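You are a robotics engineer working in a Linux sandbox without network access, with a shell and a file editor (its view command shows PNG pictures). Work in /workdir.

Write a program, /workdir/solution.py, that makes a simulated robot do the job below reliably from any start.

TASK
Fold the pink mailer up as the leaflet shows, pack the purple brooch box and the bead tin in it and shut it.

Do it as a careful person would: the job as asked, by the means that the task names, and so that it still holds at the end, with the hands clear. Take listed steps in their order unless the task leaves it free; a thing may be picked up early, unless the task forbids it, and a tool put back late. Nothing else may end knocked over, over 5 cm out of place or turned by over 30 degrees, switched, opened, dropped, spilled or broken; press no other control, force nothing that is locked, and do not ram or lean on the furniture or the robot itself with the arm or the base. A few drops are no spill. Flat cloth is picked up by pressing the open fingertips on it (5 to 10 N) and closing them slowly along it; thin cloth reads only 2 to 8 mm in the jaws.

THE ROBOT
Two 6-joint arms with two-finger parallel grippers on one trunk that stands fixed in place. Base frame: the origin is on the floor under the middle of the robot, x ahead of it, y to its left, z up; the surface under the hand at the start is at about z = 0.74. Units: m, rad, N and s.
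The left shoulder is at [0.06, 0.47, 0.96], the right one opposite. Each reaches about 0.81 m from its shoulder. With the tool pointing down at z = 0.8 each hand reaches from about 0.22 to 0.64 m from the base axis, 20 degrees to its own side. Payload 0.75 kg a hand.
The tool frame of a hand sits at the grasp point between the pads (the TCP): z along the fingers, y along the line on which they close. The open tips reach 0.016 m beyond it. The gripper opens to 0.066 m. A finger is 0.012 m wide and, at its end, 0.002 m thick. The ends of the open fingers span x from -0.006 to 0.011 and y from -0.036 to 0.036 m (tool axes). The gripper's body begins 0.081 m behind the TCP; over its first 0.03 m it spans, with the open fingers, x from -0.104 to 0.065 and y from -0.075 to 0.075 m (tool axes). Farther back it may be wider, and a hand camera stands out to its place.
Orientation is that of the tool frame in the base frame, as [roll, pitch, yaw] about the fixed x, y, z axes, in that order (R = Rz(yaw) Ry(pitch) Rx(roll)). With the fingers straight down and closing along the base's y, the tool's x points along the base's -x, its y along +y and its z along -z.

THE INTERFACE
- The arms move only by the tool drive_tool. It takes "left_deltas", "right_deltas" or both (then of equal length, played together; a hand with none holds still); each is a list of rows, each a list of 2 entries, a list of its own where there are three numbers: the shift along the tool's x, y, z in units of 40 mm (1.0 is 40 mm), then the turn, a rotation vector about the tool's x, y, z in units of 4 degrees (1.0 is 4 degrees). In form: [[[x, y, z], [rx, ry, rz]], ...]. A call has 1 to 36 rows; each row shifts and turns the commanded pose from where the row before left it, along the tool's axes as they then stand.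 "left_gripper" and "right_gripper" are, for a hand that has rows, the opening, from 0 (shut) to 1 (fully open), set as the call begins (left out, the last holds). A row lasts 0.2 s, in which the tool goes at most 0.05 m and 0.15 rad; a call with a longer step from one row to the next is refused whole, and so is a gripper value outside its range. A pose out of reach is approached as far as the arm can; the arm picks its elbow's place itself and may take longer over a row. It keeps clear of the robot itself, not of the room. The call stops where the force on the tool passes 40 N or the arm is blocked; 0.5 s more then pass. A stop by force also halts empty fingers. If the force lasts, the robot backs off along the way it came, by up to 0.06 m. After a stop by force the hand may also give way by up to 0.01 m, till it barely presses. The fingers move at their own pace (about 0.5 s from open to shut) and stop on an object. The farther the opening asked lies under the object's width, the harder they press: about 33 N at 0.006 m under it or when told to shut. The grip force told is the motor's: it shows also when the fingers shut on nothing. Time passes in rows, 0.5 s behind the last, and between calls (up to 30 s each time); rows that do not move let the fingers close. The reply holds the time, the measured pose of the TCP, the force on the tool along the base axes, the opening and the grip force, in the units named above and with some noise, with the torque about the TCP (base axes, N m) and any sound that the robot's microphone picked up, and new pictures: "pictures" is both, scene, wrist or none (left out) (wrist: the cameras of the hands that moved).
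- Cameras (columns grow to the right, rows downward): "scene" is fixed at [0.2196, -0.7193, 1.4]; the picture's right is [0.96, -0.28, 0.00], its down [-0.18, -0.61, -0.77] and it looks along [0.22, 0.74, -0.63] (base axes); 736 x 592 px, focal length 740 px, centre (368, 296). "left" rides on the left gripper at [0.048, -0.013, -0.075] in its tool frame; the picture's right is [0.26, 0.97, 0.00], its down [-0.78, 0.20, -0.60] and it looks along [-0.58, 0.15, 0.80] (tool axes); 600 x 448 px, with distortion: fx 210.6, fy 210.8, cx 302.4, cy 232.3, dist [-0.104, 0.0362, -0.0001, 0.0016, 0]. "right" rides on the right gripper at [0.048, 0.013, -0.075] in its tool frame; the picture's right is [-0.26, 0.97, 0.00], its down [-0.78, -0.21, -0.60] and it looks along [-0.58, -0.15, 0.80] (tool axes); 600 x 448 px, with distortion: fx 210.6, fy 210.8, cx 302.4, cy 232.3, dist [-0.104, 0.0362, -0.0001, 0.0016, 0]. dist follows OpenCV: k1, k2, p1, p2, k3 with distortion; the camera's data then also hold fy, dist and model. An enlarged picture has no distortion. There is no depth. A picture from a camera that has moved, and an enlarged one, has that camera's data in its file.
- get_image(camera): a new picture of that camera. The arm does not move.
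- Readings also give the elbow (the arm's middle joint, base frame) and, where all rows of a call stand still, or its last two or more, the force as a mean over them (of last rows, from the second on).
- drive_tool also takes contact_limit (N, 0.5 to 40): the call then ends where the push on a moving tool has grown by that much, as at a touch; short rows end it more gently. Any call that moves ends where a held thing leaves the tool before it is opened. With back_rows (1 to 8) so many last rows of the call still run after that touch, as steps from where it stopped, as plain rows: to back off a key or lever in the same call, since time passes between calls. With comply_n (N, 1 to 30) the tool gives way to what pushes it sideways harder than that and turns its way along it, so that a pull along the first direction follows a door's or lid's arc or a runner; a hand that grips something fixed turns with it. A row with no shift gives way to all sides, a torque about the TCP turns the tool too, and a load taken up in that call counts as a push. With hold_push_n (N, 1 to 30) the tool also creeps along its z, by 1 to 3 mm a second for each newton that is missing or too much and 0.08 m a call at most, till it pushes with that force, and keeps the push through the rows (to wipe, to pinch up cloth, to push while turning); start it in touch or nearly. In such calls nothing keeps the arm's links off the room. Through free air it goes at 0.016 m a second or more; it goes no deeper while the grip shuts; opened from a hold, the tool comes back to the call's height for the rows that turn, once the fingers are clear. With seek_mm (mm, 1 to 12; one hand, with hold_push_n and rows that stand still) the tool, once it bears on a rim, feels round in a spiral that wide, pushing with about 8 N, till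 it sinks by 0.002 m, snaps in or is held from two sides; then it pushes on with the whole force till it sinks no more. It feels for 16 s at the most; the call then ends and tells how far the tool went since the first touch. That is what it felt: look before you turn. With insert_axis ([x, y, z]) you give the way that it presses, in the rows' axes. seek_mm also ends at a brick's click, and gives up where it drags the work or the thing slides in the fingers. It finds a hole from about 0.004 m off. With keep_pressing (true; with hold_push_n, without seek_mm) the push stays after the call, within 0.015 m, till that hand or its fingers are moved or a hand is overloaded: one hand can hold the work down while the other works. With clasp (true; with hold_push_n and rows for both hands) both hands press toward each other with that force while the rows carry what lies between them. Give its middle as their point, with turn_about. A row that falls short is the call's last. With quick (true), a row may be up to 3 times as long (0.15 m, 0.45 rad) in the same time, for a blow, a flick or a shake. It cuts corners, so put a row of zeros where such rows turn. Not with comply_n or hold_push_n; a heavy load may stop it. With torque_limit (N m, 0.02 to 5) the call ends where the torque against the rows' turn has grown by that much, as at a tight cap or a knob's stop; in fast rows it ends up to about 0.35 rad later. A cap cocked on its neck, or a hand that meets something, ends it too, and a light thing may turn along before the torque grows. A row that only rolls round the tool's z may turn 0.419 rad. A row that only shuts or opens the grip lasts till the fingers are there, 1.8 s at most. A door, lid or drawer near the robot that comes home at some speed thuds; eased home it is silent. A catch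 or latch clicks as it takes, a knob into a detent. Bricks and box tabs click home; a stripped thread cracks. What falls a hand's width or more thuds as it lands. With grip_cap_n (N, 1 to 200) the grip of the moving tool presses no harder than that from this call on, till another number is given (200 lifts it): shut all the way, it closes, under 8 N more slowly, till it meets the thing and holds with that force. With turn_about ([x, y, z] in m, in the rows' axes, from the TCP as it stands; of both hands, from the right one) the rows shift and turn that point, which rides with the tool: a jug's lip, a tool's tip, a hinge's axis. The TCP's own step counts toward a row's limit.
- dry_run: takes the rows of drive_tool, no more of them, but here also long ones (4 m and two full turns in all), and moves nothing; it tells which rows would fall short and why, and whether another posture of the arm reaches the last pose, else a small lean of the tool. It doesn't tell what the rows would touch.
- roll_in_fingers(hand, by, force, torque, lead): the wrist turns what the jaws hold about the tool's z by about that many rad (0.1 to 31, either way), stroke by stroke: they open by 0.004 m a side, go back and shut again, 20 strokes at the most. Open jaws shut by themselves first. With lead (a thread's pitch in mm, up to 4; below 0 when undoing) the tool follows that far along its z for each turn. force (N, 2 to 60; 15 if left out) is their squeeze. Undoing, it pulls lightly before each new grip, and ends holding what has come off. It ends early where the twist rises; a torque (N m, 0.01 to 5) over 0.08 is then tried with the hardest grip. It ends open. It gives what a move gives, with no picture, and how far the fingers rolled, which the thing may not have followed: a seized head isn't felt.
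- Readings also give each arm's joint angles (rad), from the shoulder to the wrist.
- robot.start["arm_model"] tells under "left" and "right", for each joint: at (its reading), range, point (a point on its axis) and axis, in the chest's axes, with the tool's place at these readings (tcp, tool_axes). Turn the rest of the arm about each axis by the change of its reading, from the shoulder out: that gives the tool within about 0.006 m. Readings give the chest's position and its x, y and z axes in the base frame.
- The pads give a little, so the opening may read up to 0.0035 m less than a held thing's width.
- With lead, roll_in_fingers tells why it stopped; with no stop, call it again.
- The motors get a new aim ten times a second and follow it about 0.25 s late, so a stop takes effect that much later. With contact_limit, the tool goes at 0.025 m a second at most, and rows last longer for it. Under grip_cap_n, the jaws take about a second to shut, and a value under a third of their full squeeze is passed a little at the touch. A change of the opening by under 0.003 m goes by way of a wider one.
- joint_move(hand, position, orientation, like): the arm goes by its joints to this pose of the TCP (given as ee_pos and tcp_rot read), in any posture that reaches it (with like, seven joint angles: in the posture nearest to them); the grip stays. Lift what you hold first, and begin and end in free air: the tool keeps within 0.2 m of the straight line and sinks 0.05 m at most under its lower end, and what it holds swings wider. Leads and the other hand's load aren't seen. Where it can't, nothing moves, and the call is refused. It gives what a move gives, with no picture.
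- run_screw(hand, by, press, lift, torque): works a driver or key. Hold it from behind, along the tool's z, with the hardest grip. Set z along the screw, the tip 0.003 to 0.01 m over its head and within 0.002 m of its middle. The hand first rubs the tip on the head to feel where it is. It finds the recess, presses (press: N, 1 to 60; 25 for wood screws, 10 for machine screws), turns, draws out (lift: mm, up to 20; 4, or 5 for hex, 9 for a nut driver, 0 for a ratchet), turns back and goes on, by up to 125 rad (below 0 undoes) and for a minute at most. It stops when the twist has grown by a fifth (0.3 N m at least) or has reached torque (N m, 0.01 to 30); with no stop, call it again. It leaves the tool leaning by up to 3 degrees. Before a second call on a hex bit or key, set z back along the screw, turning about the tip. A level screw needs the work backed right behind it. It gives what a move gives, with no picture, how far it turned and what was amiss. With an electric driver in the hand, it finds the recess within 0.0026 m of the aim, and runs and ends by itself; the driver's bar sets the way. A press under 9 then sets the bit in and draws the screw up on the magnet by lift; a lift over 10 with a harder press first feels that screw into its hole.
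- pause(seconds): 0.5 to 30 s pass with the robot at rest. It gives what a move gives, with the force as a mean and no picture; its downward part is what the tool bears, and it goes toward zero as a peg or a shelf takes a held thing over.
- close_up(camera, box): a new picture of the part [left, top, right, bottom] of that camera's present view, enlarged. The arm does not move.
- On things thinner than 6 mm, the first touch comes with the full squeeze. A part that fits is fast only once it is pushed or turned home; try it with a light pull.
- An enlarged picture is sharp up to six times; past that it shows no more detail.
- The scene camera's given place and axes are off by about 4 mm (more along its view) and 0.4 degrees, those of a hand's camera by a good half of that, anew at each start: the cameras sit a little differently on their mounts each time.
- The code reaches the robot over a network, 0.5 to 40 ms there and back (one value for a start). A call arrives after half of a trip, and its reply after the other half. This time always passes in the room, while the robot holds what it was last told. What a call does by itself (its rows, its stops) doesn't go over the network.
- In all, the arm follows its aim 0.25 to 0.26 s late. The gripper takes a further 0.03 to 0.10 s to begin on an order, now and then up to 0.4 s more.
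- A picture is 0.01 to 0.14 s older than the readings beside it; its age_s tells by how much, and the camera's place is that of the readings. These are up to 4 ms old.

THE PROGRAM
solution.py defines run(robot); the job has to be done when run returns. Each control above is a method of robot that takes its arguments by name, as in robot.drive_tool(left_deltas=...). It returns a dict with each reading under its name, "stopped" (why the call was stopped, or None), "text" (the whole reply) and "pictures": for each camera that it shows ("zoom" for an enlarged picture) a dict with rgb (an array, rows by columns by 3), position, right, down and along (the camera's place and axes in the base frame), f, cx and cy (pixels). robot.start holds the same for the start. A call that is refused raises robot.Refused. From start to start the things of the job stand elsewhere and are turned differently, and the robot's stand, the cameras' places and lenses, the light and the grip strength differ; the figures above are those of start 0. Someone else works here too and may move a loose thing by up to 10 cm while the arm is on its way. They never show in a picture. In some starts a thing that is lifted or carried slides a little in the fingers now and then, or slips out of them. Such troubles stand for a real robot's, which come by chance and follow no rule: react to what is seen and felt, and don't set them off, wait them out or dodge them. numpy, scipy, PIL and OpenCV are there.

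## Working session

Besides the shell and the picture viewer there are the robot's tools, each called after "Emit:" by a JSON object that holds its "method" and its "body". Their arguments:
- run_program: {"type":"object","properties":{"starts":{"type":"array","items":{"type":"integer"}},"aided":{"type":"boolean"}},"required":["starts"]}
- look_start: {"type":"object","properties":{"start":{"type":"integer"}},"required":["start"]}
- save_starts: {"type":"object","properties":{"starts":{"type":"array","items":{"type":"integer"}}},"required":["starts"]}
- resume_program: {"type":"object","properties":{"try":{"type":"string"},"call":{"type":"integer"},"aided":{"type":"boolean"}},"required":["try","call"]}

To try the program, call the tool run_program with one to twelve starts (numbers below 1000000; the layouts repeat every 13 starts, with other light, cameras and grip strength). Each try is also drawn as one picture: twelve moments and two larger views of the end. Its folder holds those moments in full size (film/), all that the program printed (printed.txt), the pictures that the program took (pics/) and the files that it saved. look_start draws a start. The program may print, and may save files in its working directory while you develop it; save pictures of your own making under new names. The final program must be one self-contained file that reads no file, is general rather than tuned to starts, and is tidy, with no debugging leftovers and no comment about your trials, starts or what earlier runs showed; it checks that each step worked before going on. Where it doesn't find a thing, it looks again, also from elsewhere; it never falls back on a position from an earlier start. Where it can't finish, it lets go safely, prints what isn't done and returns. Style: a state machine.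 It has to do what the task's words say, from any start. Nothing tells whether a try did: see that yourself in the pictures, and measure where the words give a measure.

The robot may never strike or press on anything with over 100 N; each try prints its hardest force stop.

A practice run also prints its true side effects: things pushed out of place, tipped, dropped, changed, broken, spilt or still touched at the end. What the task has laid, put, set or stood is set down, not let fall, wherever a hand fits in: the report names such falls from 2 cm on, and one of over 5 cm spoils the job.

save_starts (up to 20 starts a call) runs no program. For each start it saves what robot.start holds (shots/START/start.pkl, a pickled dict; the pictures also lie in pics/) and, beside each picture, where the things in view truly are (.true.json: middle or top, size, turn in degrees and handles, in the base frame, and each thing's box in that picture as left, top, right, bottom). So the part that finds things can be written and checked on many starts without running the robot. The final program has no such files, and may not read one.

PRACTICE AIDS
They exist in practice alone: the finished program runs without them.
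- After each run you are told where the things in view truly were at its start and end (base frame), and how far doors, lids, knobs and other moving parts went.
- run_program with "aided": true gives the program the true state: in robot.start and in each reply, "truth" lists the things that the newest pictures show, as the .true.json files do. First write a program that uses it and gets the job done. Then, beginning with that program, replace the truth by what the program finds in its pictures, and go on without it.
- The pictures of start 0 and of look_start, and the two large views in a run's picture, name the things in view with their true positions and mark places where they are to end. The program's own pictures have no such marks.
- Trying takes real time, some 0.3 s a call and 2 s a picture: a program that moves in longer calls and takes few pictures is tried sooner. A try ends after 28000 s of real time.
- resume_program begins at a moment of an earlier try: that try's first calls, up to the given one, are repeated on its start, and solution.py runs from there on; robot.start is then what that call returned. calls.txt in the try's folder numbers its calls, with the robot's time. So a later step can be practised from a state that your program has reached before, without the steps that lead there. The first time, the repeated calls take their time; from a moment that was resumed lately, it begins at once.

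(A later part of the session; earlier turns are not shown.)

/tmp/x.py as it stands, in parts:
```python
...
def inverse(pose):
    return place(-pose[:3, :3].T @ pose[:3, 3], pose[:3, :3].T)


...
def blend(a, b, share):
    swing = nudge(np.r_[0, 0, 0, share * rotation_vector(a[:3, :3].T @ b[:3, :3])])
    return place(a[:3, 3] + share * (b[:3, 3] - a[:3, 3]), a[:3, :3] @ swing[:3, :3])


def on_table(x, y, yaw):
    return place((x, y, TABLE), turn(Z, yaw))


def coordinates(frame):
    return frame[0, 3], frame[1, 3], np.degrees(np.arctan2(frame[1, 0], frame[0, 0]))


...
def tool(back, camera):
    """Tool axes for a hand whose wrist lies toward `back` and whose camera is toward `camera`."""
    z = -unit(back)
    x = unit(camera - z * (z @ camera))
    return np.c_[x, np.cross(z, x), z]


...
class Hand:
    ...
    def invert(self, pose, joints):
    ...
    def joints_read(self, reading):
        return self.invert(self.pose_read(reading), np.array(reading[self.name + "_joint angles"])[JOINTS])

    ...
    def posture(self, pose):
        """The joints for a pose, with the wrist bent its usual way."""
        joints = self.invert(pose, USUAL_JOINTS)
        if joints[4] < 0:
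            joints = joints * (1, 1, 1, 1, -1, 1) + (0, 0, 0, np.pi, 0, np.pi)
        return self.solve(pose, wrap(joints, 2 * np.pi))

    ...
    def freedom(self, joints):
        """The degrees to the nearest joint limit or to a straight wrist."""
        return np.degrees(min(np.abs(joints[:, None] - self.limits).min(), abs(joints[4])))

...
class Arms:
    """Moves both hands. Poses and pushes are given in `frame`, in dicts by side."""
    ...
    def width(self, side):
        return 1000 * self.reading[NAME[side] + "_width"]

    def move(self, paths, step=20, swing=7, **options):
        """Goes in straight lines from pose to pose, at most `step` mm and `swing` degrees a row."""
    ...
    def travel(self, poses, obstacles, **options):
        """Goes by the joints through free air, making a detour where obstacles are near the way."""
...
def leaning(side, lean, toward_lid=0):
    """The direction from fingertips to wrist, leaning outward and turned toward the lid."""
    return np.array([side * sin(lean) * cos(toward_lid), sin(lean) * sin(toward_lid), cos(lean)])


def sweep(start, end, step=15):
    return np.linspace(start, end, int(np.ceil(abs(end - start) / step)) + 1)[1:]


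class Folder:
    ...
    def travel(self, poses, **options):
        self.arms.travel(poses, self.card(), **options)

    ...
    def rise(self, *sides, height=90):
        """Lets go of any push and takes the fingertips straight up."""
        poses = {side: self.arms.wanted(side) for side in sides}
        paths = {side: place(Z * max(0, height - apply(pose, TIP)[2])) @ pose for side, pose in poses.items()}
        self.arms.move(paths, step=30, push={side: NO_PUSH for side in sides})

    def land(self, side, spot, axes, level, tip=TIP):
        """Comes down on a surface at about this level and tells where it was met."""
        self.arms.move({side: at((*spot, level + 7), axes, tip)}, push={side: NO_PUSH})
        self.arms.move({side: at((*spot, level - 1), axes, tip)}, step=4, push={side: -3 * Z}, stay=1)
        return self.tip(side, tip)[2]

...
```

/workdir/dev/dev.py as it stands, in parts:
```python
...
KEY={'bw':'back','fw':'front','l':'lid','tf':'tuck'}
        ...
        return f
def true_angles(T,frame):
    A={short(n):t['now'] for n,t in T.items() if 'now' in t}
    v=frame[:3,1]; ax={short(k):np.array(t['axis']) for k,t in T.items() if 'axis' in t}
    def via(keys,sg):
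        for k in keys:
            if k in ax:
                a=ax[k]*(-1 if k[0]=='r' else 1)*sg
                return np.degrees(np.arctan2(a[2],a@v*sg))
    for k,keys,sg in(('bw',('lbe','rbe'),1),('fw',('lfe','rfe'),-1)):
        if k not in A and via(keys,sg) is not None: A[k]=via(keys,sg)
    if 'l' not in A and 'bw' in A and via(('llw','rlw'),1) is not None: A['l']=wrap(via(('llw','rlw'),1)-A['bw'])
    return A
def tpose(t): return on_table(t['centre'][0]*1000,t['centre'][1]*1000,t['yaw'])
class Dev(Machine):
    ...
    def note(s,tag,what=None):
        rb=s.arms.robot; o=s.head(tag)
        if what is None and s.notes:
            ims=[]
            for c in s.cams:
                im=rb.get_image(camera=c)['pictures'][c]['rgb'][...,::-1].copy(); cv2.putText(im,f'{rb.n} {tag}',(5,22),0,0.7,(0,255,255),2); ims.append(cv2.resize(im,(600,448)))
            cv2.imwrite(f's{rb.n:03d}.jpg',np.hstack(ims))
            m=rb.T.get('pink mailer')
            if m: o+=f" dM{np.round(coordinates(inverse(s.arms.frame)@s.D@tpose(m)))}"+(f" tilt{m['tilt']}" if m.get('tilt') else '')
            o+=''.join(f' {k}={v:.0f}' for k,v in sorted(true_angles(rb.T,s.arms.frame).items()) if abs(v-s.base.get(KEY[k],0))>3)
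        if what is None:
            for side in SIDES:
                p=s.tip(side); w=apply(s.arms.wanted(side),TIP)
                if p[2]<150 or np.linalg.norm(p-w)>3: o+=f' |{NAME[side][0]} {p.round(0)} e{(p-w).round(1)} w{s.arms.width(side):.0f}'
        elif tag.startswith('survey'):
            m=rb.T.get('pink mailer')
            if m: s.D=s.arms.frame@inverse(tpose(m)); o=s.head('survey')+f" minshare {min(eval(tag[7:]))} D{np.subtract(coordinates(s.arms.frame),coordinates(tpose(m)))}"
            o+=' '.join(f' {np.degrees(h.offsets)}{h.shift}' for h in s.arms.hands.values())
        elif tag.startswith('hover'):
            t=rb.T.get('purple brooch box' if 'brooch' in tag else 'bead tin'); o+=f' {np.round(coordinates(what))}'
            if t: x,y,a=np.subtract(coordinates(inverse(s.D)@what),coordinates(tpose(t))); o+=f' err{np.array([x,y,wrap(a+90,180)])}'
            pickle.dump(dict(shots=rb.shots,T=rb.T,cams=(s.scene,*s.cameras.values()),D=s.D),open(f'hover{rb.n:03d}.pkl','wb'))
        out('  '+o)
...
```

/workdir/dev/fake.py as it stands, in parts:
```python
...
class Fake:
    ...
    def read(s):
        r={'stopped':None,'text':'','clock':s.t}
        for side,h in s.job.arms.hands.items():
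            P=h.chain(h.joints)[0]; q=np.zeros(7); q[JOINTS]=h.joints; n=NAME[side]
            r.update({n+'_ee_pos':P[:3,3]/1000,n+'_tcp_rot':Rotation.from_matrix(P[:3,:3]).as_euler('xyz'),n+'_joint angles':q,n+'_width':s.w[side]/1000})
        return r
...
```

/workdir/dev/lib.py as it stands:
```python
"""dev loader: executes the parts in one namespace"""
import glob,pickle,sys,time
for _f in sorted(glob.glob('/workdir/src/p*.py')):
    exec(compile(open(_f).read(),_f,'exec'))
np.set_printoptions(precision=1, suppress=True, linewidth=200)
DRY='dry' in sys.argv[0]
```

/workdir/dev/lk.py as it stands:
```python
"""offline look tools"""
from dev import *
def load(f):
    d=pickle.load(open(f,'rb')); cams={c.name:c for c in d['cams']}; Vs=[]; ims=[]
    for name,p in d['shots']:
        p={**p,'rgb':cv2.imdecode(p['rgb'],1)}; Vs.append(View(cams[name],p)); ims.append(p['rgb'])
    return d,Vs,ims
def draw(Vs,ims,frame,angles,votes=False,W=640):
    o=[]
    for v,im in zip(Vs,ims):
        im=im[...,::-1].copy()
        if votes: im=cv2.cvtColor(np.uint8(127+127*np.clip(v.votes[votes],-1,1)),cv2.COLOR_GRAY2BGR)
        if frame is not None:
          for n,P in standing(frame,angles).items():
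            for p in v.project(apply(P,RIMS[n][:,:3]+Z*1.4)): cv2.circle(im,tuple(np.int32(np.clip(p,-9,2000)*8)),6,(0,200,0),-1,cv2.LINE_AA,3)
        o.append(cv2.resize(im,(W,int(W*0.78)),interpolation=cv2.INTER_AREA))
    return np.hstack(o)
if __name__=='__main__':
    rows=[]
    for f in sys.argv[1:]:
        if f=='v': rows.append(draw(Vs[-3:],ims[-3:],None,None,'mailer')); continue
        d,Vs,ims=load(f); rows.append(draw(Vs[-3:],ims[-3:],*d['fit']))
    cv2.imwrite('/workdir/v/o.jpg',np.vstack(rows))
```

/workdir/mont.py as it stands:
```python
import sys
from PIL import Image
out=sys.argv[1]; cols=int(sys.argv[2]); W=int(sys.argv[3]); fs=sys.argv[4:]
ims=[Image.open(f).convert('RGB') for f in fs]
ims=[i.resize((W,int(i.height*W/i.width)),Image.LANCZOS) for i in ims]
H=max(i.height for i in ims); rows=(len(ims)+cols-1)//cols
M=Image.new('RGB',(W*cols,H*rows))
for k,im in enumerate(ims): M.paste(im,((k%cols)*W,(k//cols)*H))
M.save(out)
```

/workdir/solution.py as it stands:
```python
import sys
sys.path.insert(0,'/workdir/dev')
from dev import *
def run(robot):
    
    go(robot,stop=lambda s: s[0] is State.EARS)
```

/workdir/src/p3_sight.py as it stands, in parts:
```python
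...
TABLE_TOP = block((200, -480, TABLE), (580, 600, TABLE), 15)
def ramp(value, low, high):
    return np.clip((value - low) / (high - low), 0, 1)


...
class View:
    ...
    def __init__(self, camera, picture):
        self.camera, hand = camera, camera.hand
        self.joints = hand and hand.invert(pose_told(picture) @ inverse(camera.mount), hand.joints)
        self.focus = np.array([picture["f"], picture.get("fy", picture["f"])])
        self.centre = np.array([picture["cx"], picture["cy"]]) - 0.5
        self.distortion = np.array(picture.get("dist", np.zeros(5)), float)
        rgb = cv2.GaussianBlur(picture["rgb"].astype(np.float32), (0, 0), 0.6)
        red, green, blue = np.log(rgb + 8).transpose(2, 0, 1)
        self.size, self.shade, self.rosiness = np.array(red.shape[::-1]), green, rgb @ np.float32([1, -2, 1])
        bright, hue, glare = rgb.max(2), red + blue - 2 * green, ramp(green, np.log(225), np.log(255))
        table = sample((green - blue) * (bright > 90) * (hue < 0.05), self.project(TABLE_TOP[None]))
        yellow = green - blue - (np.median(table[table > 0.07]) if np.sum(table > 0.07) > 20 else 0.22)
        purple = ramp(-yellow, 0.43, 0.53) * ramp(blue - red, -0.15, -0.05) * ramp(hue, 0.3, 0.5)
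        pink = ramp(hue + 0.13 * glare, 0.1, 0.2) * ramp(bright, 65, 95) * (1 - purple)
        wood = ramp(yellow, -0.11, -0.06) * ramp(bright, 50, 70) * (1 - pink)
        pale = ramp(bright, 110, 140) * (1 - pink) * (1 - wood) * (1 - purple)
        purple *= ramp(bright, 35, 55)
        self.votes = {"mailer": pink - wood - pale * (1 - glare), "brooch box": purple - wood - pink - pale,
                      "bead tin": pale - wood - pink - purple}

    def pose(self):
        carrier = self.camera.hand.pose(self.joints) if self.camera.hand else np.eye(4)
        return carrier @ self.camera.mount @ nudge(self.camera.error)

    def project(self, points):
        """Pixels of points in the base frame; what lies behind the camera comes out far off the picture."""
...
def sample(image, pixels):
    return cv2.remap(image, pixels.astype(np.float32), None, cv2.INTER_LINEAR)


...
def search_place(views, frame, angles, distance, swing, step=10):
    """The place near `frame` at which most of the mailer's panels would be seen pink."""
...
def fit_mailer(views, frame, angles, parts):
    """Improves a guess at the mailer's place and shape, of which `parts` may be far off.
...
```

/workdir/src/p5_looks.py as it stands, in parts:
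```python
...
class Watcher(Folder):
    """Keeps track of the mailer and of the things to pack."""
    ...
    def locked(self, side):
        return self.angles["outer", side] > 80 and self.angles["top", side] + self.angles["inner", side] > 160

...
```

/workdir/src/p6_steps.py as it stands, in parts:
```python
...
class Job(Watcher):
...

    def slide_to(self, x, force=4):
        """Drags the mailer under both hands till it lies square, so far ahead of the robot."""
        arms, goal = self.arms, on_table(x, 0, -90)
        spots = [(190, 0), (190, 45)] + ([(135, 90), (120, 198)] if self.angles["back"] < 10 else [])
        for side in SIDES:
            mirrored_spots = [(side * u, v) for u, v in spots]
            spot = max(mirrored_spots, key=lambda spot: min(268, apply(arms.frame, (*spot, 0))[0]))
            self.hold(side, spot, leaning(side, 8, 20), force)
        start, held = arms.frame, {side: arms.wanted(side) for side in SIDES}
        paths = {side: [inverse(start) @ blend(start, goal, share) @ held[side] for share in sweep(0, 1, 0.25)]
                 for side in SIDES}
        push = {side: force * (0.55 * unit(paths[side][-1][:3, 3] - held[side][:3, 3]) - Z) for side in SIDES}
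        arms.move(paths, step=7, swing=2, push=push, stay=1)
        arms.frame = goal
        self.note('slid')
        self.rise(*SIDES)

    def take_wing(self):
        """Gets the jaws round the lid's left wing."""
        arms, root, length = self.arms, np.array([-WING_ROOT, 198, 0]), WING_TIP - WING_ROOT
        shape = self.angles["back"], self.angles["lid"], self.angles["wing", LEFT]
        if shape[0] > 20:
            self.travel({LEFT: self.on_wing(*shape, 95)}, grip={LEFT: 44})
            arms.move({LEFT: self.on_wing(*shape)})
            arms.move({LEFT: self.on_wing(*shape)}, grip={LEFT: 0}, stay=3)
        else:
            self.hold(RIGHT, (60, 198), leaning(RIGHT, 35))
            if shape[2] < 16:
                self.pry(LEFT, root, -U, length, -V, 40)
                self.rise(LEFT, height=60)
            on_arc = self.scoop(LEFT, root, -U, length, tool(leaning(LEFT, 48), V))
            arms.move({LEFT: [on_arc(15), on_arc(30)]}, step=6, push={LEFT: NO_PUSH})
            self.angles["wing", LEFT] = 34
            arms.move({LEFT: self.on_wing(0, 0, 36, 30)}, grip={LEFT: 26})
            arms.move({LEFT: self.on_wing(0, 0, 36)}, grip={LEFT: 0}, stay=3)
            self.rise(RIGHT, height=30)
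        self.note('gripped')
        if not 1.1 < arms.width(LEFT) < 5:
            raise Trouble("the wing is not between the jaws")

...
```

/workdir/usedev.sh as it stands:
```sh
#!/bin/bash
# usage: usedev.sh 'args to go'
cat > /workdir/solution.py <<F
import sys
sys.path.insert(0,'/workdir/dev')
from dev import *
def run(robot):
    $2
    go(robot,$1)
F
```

```bash
cd /workdir && python - <<'E'
p='src/p3_sight.py'; s=open(p).read()
a=s.index("        bright, hue, glare ="); b=s.index("    def pose(self):\n        carrier")
s=s[:a]+'''        bright, hue, glare = rgb.max(2), red + blue - 2 * green, ramp(rgb[..., 1], 185, 230)
        table = sample((green - blue) * (bright > 90) * (hue < 0.05), self.project(TABLE_TOP[None]))
        yellow = green - blue - (np.median(table[table > 0.07]) if np.sum(table > 0.07) > 20 else 0.22)
        purple = ramp(-yellow, 0.43, 0.53) * ramp(blue - red, -0.15, -0.05) * ramp(hue, 0.3, 0.5)
        pink, bleached = (ramp(hue + more * glare, 0.1, 0.2) * ramp(bright, 65, 95) * (1 - purple) for more in (0.07, 0.15))
        wood = ramp(yellow, -0.11, -0.06) * ramp(bright, 50, 70) * (1 - pink)
        pale = ramp(bright, 110, 140) * (1 - pink) * (1 - wood) * (1 - purple)
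        purple *= ramp(bright, 35, 55)
        self.votes = {"mailer": bleached - wood - pale * (1 - glare), "brooch box": purple - wood - pink - pale,
                      "bead tin": pale - wood - pink - purple}

'''+s[b:]
open(p,'w').write(s)
E
cat > dev/refit.py <<'E'
"""refit saved looks with the current code: refit.py files"""
from lk import *
def refit(f):
    d,Vs,ims=load(f); Vs=Vs[-3:]; w=Watcher.__new__(Watcher); w.angles=d['angles']
    loose=[s for s in SIDES if not w.locked(s)]
    parts=["back","front"]*(len(loose)==2)+["lid","tuck"]+[(n,s) for n in("outer","wing") for s in SIDES]+[(n,s) for n in("back ear","front ear") for s in loose]
    fits=[]
    for dist,sw,st in (0,0,8),(40,12,8),(140,40,14):
        fits.append(fit_mailer(Vs,search_place(Vs,d['frame'],d['angles'],dist,sw,st),d['angles'],parts))
        if fits[-1][2]>.82: break
    F,B,q=max(fits,key=lambda f:f[2]); m=d['T'].get('pink mailer'); A=d['A']
    print(f[-26:-4],'/'.join(f'{100*f[2]:.0f}' for f in fits),np.array(coordinates(inverse(F)@d['D']@tpose(m))) if m else '',' '.join(f'{k}={B[KEY[k]]:.0f}({A[k]:.0f})' for k in A if abs(A[k]-B[KEY[k]])>5))
    return Vs,ims[-3:],F,B
if __name__=='__main__':
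    rows=[]
    for f in sys.argv[1:]:
        if f=='v': rows.append(draw(r[0],r[1],None,None,'mailer',520))
        elif f=='d': rows.append(draw(*r,W=520))
        else: r=refit(f)
    if rows: cv2.imwrite('/workdir/v/o.jpg',np.vstack(rows))
E
python dev/refit.py runs/056_start0/look0*.pkl v; ./usedev.sh "stop=lambda s: s[0] is State.EARS"
```

```text
uns/056_start0/look035 94 [-0.1  0.4  0.1] 
uns/056_start0/look048 93 [-0.2  0.3  0. ] 
uns/056_start0/look061 93 [0.  0.4 0. ] 
```

Emit:
{"method": "run_program", "body": {"starts": [0,4], "aided": true}}

```text
start 0: the program ran to its end; ended at 322 s after 157 calls; force stops 0; side effects: none; picture: runs/057_start0/film.png
truly, at the start (base frame, m): pink mailer middle [0.333, 0.057, 0.741], turned -123.0 degrees; purple brooch box middle [0.285, 0.367, 0.749], turned 43.0 degrees; pink mailer inside top [0.337, 0.055, 0.743], turned -123.0 degrees; bead tin middle [0.316, -0.266, 0.748], turned -38.0 degrees; pink mailer right back ear middle [0.343, -0.095, 0.741], turned to 0.0 degrees (shut 90.0, open 0.0); pink mailer left inner wall middle [0.44, 0.222, 0.741], turned to 0.0 degrees (shut 90.0, open 0.0); pink mailer left wall top middle [0.422, 0.194, 0.741], turned to 0.0 degrees (shut 90.0, open 0.0); pink mailer right outer wall middle [0.263, -0.051, 0.741], turned to 0.0 degrees (shut 90.0, open 0.0); pink mailer right wall top middle [0.245, -0.079, 0.741], turned to 0.0 degrees (shut 90.0, open 0.0); pink mailer left outer wall middle [0.404, 0.166, 0.741], turned to 0.0 degrees (shut 90.0, open 0.0); pink mailer right lid wing middle [0.428, -0.135, 0.741], turned to 0.0 degrees (shut 90.0, open 0.0); pink mailer back wall middle [0.411, 0.007, 0.741], turned to -0.0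 degrees (shut 90.0, open 0.0); pink mailer right inner wall middle [0.227, -0.107, 0.741], turned to 0.0 degrees (shut 90.0, open 0.0); pink mailer left front ear middle [0.324, 0.209, 0.741], turned to -0.0 degrees (shut 90.0, open 0.0); pink mailer lid middle [0.487, -0.042, 0.741], turned to -0.0 degrees (shut 90.0, open 0.0); pink mailer right front ear middle [0.191, 0.004, 0.741], turned to -0.0 degrees (shut 90.0, open 0.0)
truly, at the end (base frame, m): pink mailer middle [0.321, 0.0, 0.742], turned -96.0 degrees; purple brooch box middle [0.405, 0.392, 0.749], turned 1.0 degrees; pink mailer inside top [0.325, 0.0, 0.743], turned -96.0 degrees; bead tin middle [0.404, -0.393, 0.748], turned 0.0 degrees; pink mailer right front ear middle [0.217, -0.111, 0.742], turned to 0.0 degrees (shut 90.0, open 0.0); pink mailer left front ear middle [0.245, 0.132, 0.742], turned to 0.0 degrees (shut 90.0, open 0.0); pink mailer right wall top middle [0.303, -0.161, 0.742], turned to -0.1 degrees (shut 90.0, open 0.0); pink mailer right inner wall middle [0.299, -0.194, 0.742], turned to 0.0 degrees (shut 90.0, open 0.0); pink mailer right outer wall middle [0.306, -0.128, 0.742], turned to 0.0 degrees (shut 90.0, open 0.0); pink mailer front wall middle [0.23, 0.011, 0.742], turned to 0.0 degrees (shut 90.0, open 0.0); pink mailer left outer wall middle [0.336, 0.129, 0.742], turned to -0.0 degrees (shut 90.0, open 0.0); pink mailer left wall top middle [0.339, 0.162, 0.742], turned to -0.0 degrees (shut 90.0, open 0.0); pink mailer left inner wall middle [0.343, 0.195, 0.741], turned to 0.0 degrees (shut 90.0, open 0.0); pink mailer right back ear middle [0.397, -0.131, 0.742], turned to 0.0 degrees (shut 90.0, open 0.0); pink mailer left back ear middle [0.425, 0.112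, 0.742], turned to 0.0 degrees (shut 90.0, open 0.0); pink mailer back wall middle [0.413, -0.01, 0.742], turned to -0.0 degrees (shut 90.0, open 0.0)
truly, parts that move: pink mailer right back ear turns from 90 (shut) to 0 (open) degrees: 0 at the start, -0.1 to 0 on the way, 0 at the end; pink mailer left inner wall turns from 90 (shut) to 0 (open) degrees: 0 at the start, 0 to 0.2 on the way, 0 at the end; pink mailer left wall top turns from 90 (shut) to 0 (open) degrees: 0 at the start, -0.1 to 0 on the way, -0 at the end; pink mailer right outer wall turns from 90 (shut) to 0 (open) degrees: 0 at the start, 0 to 0 on the way, 0 at the end; pink mailer right wall top turns from 90 (shut) to 0 (open) degrees: 0 at the start, -0.1 to 0 on the way, -0.1 at the end; pink mailer left outer wall turns from 90 (shut) to 0 (open) degrees: 0 at the start, 0 to 0 on the way, -0 at the end; pink mailer right lid wing turns from 90 (shut) to 0 (open) degrees: 0 at the start, 0 to 0 on the way, 0 at the end; pink mailer back wall turns from 90 (shut) to 0 (open) degrees: -0 at the start, -0 to -0 on the way, -0 at the end
GIVE UP I could not slide the mailer into reach

start 4: the program ran to its end; ended at 570 s after 287 calls; force stops 0; side effects: none; picture: runs/057_start4/film.png
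truly, at the start (base frame, m): pink mailer middle [0.295, 0.099, 0.741], turned -100.0 degrees; purple brooch box middle [0.475, 0.299, 0.749], turned -45.0 degrees; pink mailer inside top [0.299, 0.098, 0.743], turned -100.0 degrees; bead tin middle [0.43, -0.227, 0.748], turned 126.0 degrees; pink mailer right back ear middle [0.364, -0.037, 0.741], turned to 0.0 degrees (shut 90.0, open 0.0); pink mailer right outer wall middle [0.274, -0.028, 0.741], turned to 0.0 degrees (shut 90.0, open 0.0); pink mailer right wall top middle [0.268, -0.062, 0.741], turned to 0.0 degrees (shut 90.0, open 0.0); pink mailer left back ear middle [0.405, 0.204, 0.741], turned to 0.0 degrees (shut 90.0, open 0.0); pink mailer right inner wall middle [0.262, -0.094, 0.741], turned to 0.0 degrees (shut 90.0, open 0.0); pink mailer right lid wing middle [0.458, -0.04, 0.741], turned to 0.0 degrees (shut 90.0, open 0.0); pink mailer left inner wall middle [0.328, 0.292, 0.741], turned to 0.0 degrees (shut 90.0, open 0.0); pink mailer left lid wing middle [0.495, 0.176, 0.741], turned to 0.0 degrees (shut 90.0, open 0.0); pink mailer left wall top middle [0.323, 0.259, 0.741], turned to 0.0 degrees (shut 90.0, open 0.0); pink mailer back wall middle [0.386, 0.083, 0.741], turned to -0.0 degrees (shut 90.0, open 0.0); pink mailer left outer wall middle [0.317, 0.226, 0.741], turned to 0.0 degrees (shut 90.0, open 0.0); pink mailer lid middle [0.475, 0.068, 0.741], turned to -0.0 degrees (shut 90.0, open 0.0)
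truly, at the end (base frame, m): pink mailer middle [0.345, 0.001, 0.741], turned -85.0 degrees; purple brooch box middle [0.405, 0.436, 0.749], turned 1.0 degrees; pink mailer inside top [0.348, 0.001, 0.743], turned -85.0 degrees; bead tin middle [0.4, -0.391, 0.748], turned 0.0 degrees; pink mailer left front ear middle [0.244, 0.115, 0.742], turned to 0.7 degrees (shut 90.0, open 0.0); pink mailer left lid wing middle [0.436, 0.119, 0.857], turned to 3.1 degrees (shut 90.0, open 0.0); pink mailer right front ear middle [0.265, -0.129, 0.742], turned to 0.2 degrees (shut 90.0, open 0.0); pink mailer left wall top middle [0.331, 0.163, 0.742], turned to -0.0 degrees (shut 90.0, open 0.0); pink mailer left inner wall middle [0.328, 0.196, 0.741], turned to 0.0 degrees (shut 90.0, open 0.0); pink mailer right lid wing middle [0.456, -0.1, 0.856], turned to -1.4 degrees (shut 90.0, open 0.0); pink mailer left outer wall middle [0.334, 0.129, 0.742], turned to 0.0 degrees (shut 90.0, open 0.0); pink mailer tuck flap middle [0.476, 0.012, 0.937], turned to 0.2 degrees (shut 90.0, open 0.0); pink mailer front wall middle [0.253, -0.007, 0.742], turned to 0.7 degrees (shut 90.0, open 0.0); pink mailer lid middle [0.446, 0.009, 0.856], turned to -1.0 degrees (shut 90.0, open 0.0); pink mailer right outer wall middle [0.355, -0.128, 0.742], turned to 0.0 degrees (shut 90.0, open 0.0); pink mailer right wall top middle [0.358, -0.161, 0.742], turned to -0.0 degrees (shut 90.0, open 0.0)
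truly, parts that move: pink mailer right back ear turns from 90 (shut) to 0 (open) degrees: 0 at the start, -30.9 to 0.1 on the way, -9.4 at the end; pink mailer right outer wall turns from 90 (shut) to 0 (open) degrees: 0 at the start, 0 to 0.6 on the way, 0 at the end; pink mailer right wall top turns from 90 (shut) to 0 (open) degrees: 0 at the start, -0.1 to 0 on the way, -0 at the end; pink mailer left back ear turns from 90 (shut) to 0 (open) degrees: 0 at the start, -30.9 to 0.1 on the way, -9.4 at the end; pink mailer right inner wall turns from 90 (shut) to 0 (open) degrees: 0 at the start, 0 to 0.1 on the way, 0.1 at the end; pink mailer right lid wing turns from 90 (shut) to 0 (open) degrees: 0 at the start, -1.6 to 0.3 on the way, -1.4 at the end; pink mailer left inner wall turns from 90 (shut) to 0 (open) degrees: 0 at the start, 0 to 0.4 on the way, 0 at the end; pink mailer left lid wing turns from 90 (shut) to 0 (open) degrees: 0 at the start, -11.7 to 50.7 on the way, 3.1 at the end
GIVE UP I could not slide the mailer into reach
```

```bash
cd /workdir; cat runs/057_start0/out.txt | tail -n +9; cat runs/057_start4/out.txt
```

```text
 [61 110s] look [330 59 -123] q93 err[0.2 0.4 0 ]
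[61 110s] SLIDE 298
 [71 141s] slid dM[-29 45 -19] riw=-0 |l [-191 -3 2] e[-0.9 -3 -0.4] w0 |r [130 88 2] e[-4.6 -1.9 0.1] w0
 [79 152s] look [343 28 -108] q16/90 err[0.2 0.5 -0.2] rwt=4
[79 152s] SLIDE 298
 [89 182s] slid dM[-21 38 -15] rwt=-0 |l [-192 -2 2] e[-2 -2.4 -0.2] w0 |r [193 1 4] e[2.6 0.6 1.3] w0
 [97 193s] look [335 21 -105] q21/92 err[-0.4 1 0.3]
[97 193s] SLIDE 298
 [107 224s] slid dM[-16 32 -13] liw=0 rwt=-0 |l [-192 -4 1] e[-1.5 -3.8 -0.8] w0 |r [193 0 6] e[2.9 0.5 1.9] w0
 [115 234s] look [330 16 -102] q33/93 err[-0.4 0.8 -0.4] rwt=5(-0!)
[115 234s] SLIDE 298
 [125 264s] slid dM[-8 25 -9] liw=0 lwt=-0 row=0 rwt=-0 |l [-191 -4 2] e[-0.9 -3.6 -0.2] w0 |r [193 1 5] e[3.1 0.7 1.6] w0
 [133 274s] look [323 8 -99] q92 err[-0.2 0.8 -0.2] fw=8(0!) lfe=-6(0!) rfe=-5
[133 274s] SLIDE 298
 [143 303s] slid dM[-2 21 -7] fw=0 lfe=0 liw=0 lwt=-0 rfe=0 rwt=-0 |l [-192 -4 2] e[-1.6 -3.6 -0.3] w0 |r [189 -3 2] e[-0.5 -3.4 -0.2] w0
 [151 313s] look [318 2 -96] q93 err[0.3 0.5 0.5] fw=3 liw=6(0!)
[151 313s] SLIDE 298
!! GIVE UP I could not slide the mailer into reach
[0 0s] SURVEY
 [31 50s] survey minshare 0.87 D[-4.9 0.1 0.6] [-0.1 -0.3 0.6 -0.5 2 -4.4][3.9 0.5 -0.9] [0.2 0.1 -0.2 0.6 0.4 -0.3][-2 -0.7 -0.5]
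 [35 56s] look [290 99 -99] q94 err[0 0 0]
[35 56s] CLEAR brooch box
 [37 63s] hover brooch box 0.89 [469 301 44] err[0.9 0.2 -1.6]
 [48 80s] look [290 99 -99] q97 err[0.1 0.1 0 ]
[48 80s] CLEAR bead tin
 [50 85s] hover bead tin 0.66 [426 -226 -144] err[-2.2 -0.4 -0.6]
 [61 105s] look [290 99 -99] q95 err[0.1 0.2 0 ]
[61 105s] SLIDE 298
 [71 134s] slid dM[-72 -6 -6] |l [-191 1 3] e[-1 1.5 -0.8] w0 |r [192 48 5] e[2.3 3.1 1.7] w0
 [79 144s] look [291 71 -97] q20/84 err[-1.1 0.9 0.4] fw=14(0!) lfe=20(0!) row=-6(0!) rwt=10(-0!)
[79 144s] SLIDE 298
 [89 174s] slid dM[-11 -2 -1] fw=-0 lfe=0 row=0 rwt=-0 |l [-191 2 3] e[-0.8 2 -0.2] w0 |r [192 3 4] e[1.9 2.6 1.4] w0
 [97 184s] look [295 11 -92] q93 err[-0.4 1.2 0.6] fw=1 lfe=0 lwt=1 row=-0 rwt=4 riw=-3
[97 184s] BACK_WALL
 [109 212s] pry slipped at 40.0 dM[-0 1 1] llw=8 rwt=-0 |l [-76 184 34] e[18.1 -13.7 -2.6] w66 |r [59 198 5] e[-1.3 -0.1 -0.2] w0
 [129 241s] gripped dM[0 5 -1] llw=34 rwt=-0 |l [-105 206 17] e[-4 8.1 4.7] w2 |r [60 200 34] e[0.5 2 4.1] w0
 [135]>> right hand out of reach, approached as far as the arm can: row 2 (row 2: the arm would meet the robot's body; short by 0.007 m and 0.017 rad)
 [139 254s] free dM[9 1 -1] bw=102 llw=7 |l [-108 37 133] e[-3.4 4.1 -1.3] w3 |r [-20 -38 27] e[-9.6 4.3 14.9] w0
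 [143 260s] over dM[13 -1 -2] bw=138 lbe=-4 llw=-11 riw=0 rwt=-0 |l [-105 -34 93] e[-1.3 0.6 -2.4] w4 |r [204 -56 108] e[-6 0.7 6.3] w0
 [147 265s] top dM[14 -3 -2] bw=141 l=6 lbe=-8 llw=-11 rbe=-8 |l [-104 -43 84] e[0.3 2.1 3.2] w4 |r [26 24 31] e[-4.3 7.9 9.3] w0
 [156 273s] top dM[16 -8 -3] bw=149 l=-6 lbe=-31 llw=-12 rbe=-31 |l [-103 -47 81] e[1.2 -2.5 -0.4] w3 |r [28 14 25] e[-2.1 -1.3 3.9] w0
 [169 298s] look [286 -3 -90] q86 err[0.3 1 0 ] bw=84 llw=4 lbe=-13 rbe=-13
[169 298s] SLIDE 425
 [180 329s] slid dM[-1 -61 -14] bw=66 |l [-189 2 3] e[1.1 1.7 -0.2] w0 |r [183 5 13] e[-6.5 5.2 4.3] w0
 [188 340s] look [349 4 -113] q11/9/89 err[0.2 0.7 0.8]
[188 340s] SLIDE 425
 [198 376s] slid dM[-9 -62 -19] bw=60 riw=0 |l [-195 2 3] e[-5.1 2.2 0.2] w0 |r [185 5 14] e[-5.1 5.2 4.7] w0
 [206 386s] look [352 8 -117] q9/21/91 err[-0.3 0.6 0.2] lfe=77(1!)
[206 386s] SLIDE 425
 [216 422s] slid dM[-7 -50 -15] bw=53 l=-1 lfe=1 |l [-194 -0 3] e[-4 -0 0.5] w0 |r [184 49 14] e[-6.4 3.9 4.9] w0
 [224 432s] look [390 -3 -100] q19/36/14 err[-7.2 -16.8 -5.3] fw=8(1!) bw=73(64!) l=-14(-1!) tf=-15(0!) llw=-5(3!) lfe=22(1!) lwt=6(0!) liw=5 rlw=29(-2!) rbe=51(-9!) rfe=-6 row=29(0!) rwt=73(-0!) riw=82(0!)
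 [228 440s] look [374 7 -106] q49/95 err[-0.2 0.7 0.3] fw=0 bw=63 l=-1 tf=1 llw=4 lfe=1 lwt=1 liw=-1 rlw=-1 rbe=-9 rfe=1 row=-1 rwt=4 riw=-1
[228 440s] SLIDE 298
 [237 470s] slid dM[-5 53 -0] bw=70 rwt=-0 |l [-192 -1 3] e[-1.6 -1.5 0.4] w0 |r [182 0 16] e[-7.5 0.3 6.3] w0
 [245 480s] look [350 5 -91] q34/97 err[0.3 0.8 0.6] bw=69 rwt=-1
[245 480s] SLIDE 298
 [255 510s] slid dM[-4 47 3] |l [-192 -2 3] e[-1.6 -1.7 0.5] w0 |r [181 -2 17] e[-9.3 -2.1 7.2] w0
 [263 521s] look [344 3 -88] q35/97 err[-0.3 0.7 0.2]
[263 521s] SLIDE 298
 [273 550s] slid dM[-2 43 6] |l [-192 -2 3] e[-1.8 -1.9 0.5] w0 |r [180 -2 16] e[-9.8 -1.7 7.9] w0
 [281 561s] look [339 2 -85] q90 err[0.3 1.8 0.5] fw=9(1!) rfe=-5(0!)
[281 561s] SLIDE 298
!! GIVE UP I could not slide the mailer into reach
```

```bash
cd /workdir && python mont.py v/o.jpg 2 900 runs/057_start0/s071.jpg runs/057_start0/s089.jpg runs/057_start4/s071.jpg runs/057_start4/s180.jpg runs/057_start4/s198.jpg runs/057_start4/s255.jpg; sed -n '/^6[2-9] /p;/^7[01] /p' runs/057_start4/log.txt;  sed -n '/^17[0-9] /p' runs/057_start4/log.txt
```

```text
62 114s l p[328 284 98] F[-6 3 1] q[ 30 9 126 11 43 87] w0.1 | r p[195 -67 236] F[ 2 5 -2] q[ 82 3 108 -30 53 -71] w66.0
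63 116s l p[329 285 29] F[ 1 -1 4] q[ 30 20 128 16 30 81] w0.1 | r p[195 -67 237] F[ 1 4 -3] q[ 82 3 108 -30 53 -71] w66.0
64 117s l p[328 286 20] F[1 0 4] q[ 30 21 128 16 29 81] w0.1 | r p[195 -67 237] F[ 1 4 -2] q[ 82 3 108 -30 53 -71] w66.0
65 118s l p[328 286 19] F[0 0 3] q[ 30 22 128 16 28 81] w0.1 | r p[195 -67 237] F[ 1 3 -2] q[ 82 3 108 -30 53 -71] w66.0
66 126s l p[328 286 19] F[1 0 4] q[ 30 22 129 16 28 81] w0.1 | r p[306 -98 100] F[-5 -5 3] q[ 54 24 101 6 49 123] w0.1
67 127s l p[328 286 19] F[ 0 -1 5] q[ 30 22 129 16 28 81] w0.1 | r p[308 -99 96] F[-4 -6 3] q[ 54 25 100 7 49 129] w0.1
68 128s l p[328 286 19] F[ 1 -1 6] q[ 30 22 129 16 28 81] w0.1 | r p[ 308 -100 29] F[0 1 4] q[ 54 33 102 8 39 127] w0.1
69 129s l p[328 286 19] F[ 2 -1 4] q[ 30 22 129 16 28 81] w0.1 | r p[ 306 -102 19] F[-2 -2 7] q[ 54 34 103 9 38 127] w0.1
70 130s l p[328 286 19] F[1 0 4] q[ 30 22 129 16 28 81] w0.1 | r p[ 307 -102 19] F[ 0 -1 11] q[ 54 34 103 9 38 127] w0.1
71 134s l p[304 187 20] F[-6 7 6] q[ 46 26 120 14 30 109] w0.1 | r p[ 351 -198 21] F[ 7 6 -8] q[ 39 29 112 12 36 100] w0.1
170 308s l p[293 181 101] F[-2 4 2] q[ 48 13 119 9 41 109] w0.0 | r p[ 211 -121 241] F[2 5 0] q[ 77 -8 121 -30 45 -79] w65.6
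171 308s l p[294 183 96] F[-6 5 2] q[ 47 14 119 10 41 114] w0.0 | r p[ 211 -121 241] F[ 1 4 -1] q[ 77 -8 121 -30 45 -79] w65.6
172 310s l p[294 185 29] F[ 0 -1 4] q[ 47 24 121 13 30 110] w0.0 | r p[ 211 -122 241] F[ 2 4 -1] q[ 77 -8 121 -30 45 -79] w65.6
173 311s l p[294 186 20] F[-1 1 7] q[ 47 25 121 14 29 109] w0.0 | r p[ 211 -122 241] F[ 1 4 -1] q[ 77 -8 121 -30 45 -79] w65.6
174 312s l p[294 186 20] F[ 0 0 15] q[ 47 25 121 14 28 109] w0.0 | r p[ 211 -122 241] F[ 0 4 -1] q[ 77 -8 121 -30 45 -79] w65.6
175 320s l p[294 186 20] F[ 0 0 15] q[ 47 25 121 14 28 109] w0.0 | r p[ 288 -192 103] F[-4 -4 1] q[ 47 11 122 10 42 104] w0.0
176 320s l p[294 186 20] F[-1 0 14] q[ 47 25 121 14 28 109] w0.0 | r p[ 290 -195 101] F[-3 -3 3] q[ 46 12 122 11 42 108] w0.0
177 322s l p[294 186 20] F[ 0 1 14] q[ 47 25 121 14 28 109] w0.0 | r p[ 293 -191 34] F[1 1 5] q[ 46 22 123 15 30 104] w0.0
178 323s l p[294 186 20] F[-1 0 15] q[ 47 25 121 14 28 109] w0.0 | r p[ 292 -192 24] F[0 0 4] q[ 46 24 123 16 29 103] w0.0
179 324s l p[294 186 20] F[-1 0 14] q[ 47 25 121 14 28 109] w0.0 | r p[ 292 -193 30] F[ 6 5 -5] q[ 46 23 123 15 29 104] w0.0Traceback (most recent call last):
  File "/workdir/mont.py", line 4, in <module>
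    ims=[Image.open(f).convert('RGB') for f in fs]
         ~~~~~~~~~~^^^
    fp = builtins.open(filename, "rb")
FileNotFoundError: [Errno 2] No such file or directory: 'runs/057_start0/s071.jpg'
```

View /workdir/v/o.jpg

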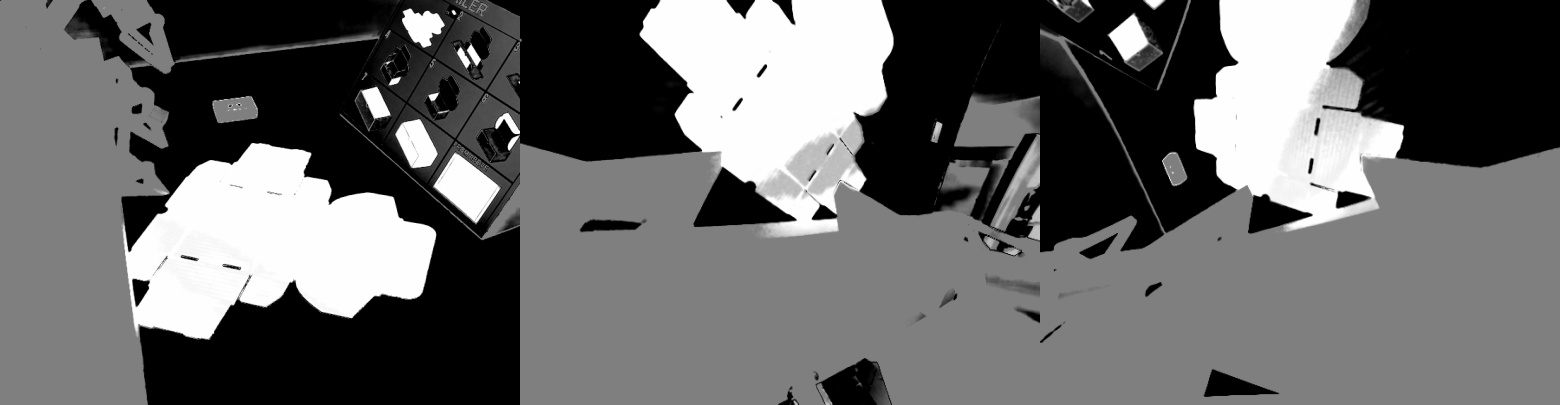

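```bash
cd /workdir && sed -i "s/rb=s.arms.robot; o=s.head(tag)$/rb=s.arms.robot; o=s.head(tag); n0=rb.n/; s/cv2.imwrite(f's{rb.n:03d}.jpg'/cv2.imwrite(f's{n0:03d}.jpg'/" dev/dev.py && python mont.py v/o.jpg 2 900 runs/057_start0/s073.jpg runs/057_start0/s091.jpg runs/057_start4/s073.jpg runs/057_start4/s182.jpg runs/057_start4/s200.jpg runs/057_start4/s257.jpg
```

```text
(no output)
```

View /workdir/v/o.jpg

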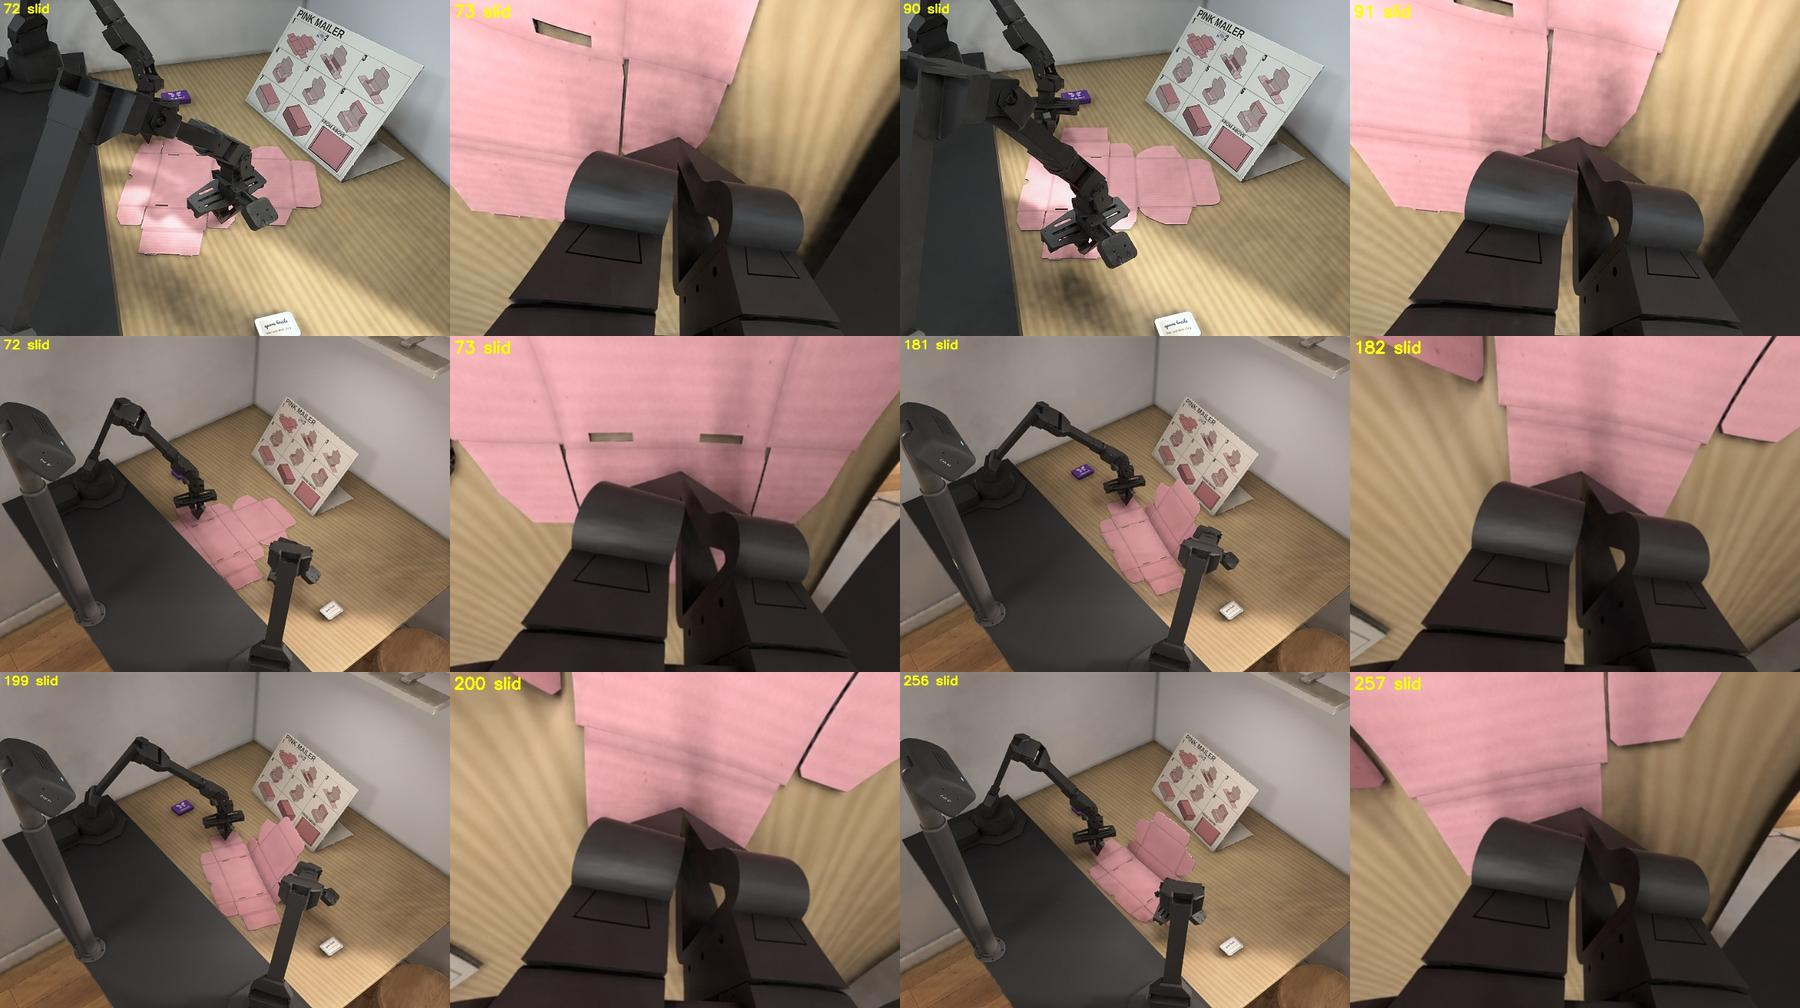

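```bash
cd /workdir && python - <<'E'
p='src/p6_steps.py'; s=open(p).read()
a=s.index("    def slide_to("); b=s.index("    def take_wing(")
s=s[:a]+'''    def slide_to(self, x):
        """Slides the mailer between the hands till it lies square, so far ahead of the robot. The fingertips
        take it in the notches between ears and wings, or, once the back wall is up, by the ends of the side flaps."""
        arms, goal = self.arms, on_table(x, 0, -90)
        spot, entry, squeeze = ((109, 126), (26, 10), 2) if self.angles["back"] < 10 else ((INNER_TIP + 2, 0), (14, 0), 3.5)
        axes = {side: tool(leaning(side, 10), -V) for side in SIDES}
        outside = {side: np.add(spot, entry) * (side, 1) for side in SIDES}
        self.travel({side: at((*outside[side], 70), axes[side]) for side in SIDES}, grip={side: 0 for side in SIDES})
        levels = {side: self.land(side, outside[side], axes[side], 1.5) - 1 for side in SIDES}
        held = {side: at((side * spot[0], spot[1], levels[side]), axes[side]) for side in SIDES}
        arms.move(held, step=5, push={side: -side * squeeze * U - 3 * Z for side in SIDES}, stay=1)
        self.note('held')
        start = arms.frame
        paths = {side: [inverse(start) @ blend(start, goal, share) @ held[side] for share in sweep(0, 1, 0.25)] for side in SIDES}
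        arms.move(paths, step=7, swing=2, stay=1)
        arms.frame = goal
        self.note('slid')
        arms.move({side: at((*outside[side], 8), axes[side]) for side in SIDES}, push={side: NO_PUSH for side in SIDES})
        self.rise(*SIDES)

'''+s[b:]
open(p,'w').write(s)
p='dev/dev.py'; s=open(p).read()
s=s.replace("def true_angles(","""_play=Arms.play
def play(s,tracks,**kw):
    _play(s,tracks,**kw); f=sys._getframe(1); names=[]
    while f and len(names)<4: names.append(f.f_code.co_name); f=f.f_back
    with open('joints.pkl','ab') as g:
        for side in tracks:
            h=s.hands[side]; pickle.dump(dict(n=s.robot.n,side=side,names=names,want=h.joints,aim=h.invert(h.aim,h.joints),read=h.joints_read(s.reading),drift=h.drift,push=h.push,track=np.array(tracks[side]),stay=kw.get('stay',0),w=s.width(side)),g)
Arms.play=play
def true_angles(""")
open(p,'w').write(s)
E
cat > dev/d1.py <<'E'
from lib import *
import json
st=pickle.load(open('/workdir/shots/0/start.pkl','rb'))
class R: start=st
a=Arms(R)
def fr(side,pose):
    h=a.hands[side]
    try: return round(h.freedom(h.posture(pose)))
    except Trouble as t: return -1
for k in range(13):
    m=[t for t in json.load(open(f'/workdir/shots/{k}/pics/000_scene.true.json'))['things'] if t['name']=='pink mailer'][0]
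    F=on_table(m['centre'][0]*1000,m['centre'][1]*1000,m['yaw'])
    print(k,np.round(coordinates(F)),[fr(s,F@at((s*u,v,0),tool(leaning(s,10),-V))) for s in SIDES for u,v in((109,126),(135,136))])
for x in 290,425: print([fr(s,on_table(x,y,a_)@at((s*240,0,0),tool(leaning(s,10),-V))) for s in SIDES for y in(-80,80) for a_ in(-110,-70)])
E
cd dev; python d1.py; cd ..; ./usedev.sh "stop=lambda s: s[0] is State.BACK_WALL"
```

```text
0 [ 333.   57. -123.] [6, 2, 32, 33]
1 [315.  84. -72.] [31, 30, -1, -1]
2 [326.  -3. -96.] [19, 20, 26, 28]
3 [298.  54. -85.] [33, 35, 17, 18]
4 [ 295.   99. -100.] [30, 30, 20, 23]
5 [ 307.   44. -128.] [5, 1, 31, 28]
6 [290.  59. -68.] [28, 26, -1, 1]
7 [296.  24. -61.] [27, 25, -1, -1]
8 [348. 129. -94.] [29, 29, -1, 4]
9 [ 282.  103. -107.] [29, 29, 25, 28]
10 [345. 169. -97.] [30, 29, -1, -1]
11 [304.   0. -88.] [27, 28, 24, 26]
12 [317.  98. -75.] [33, 32, -1, -1]
[34, 20, 35, 7, 7, 35, 20, 34]
[16, 30, 28, 21, 21, 28, 30, 16]
```

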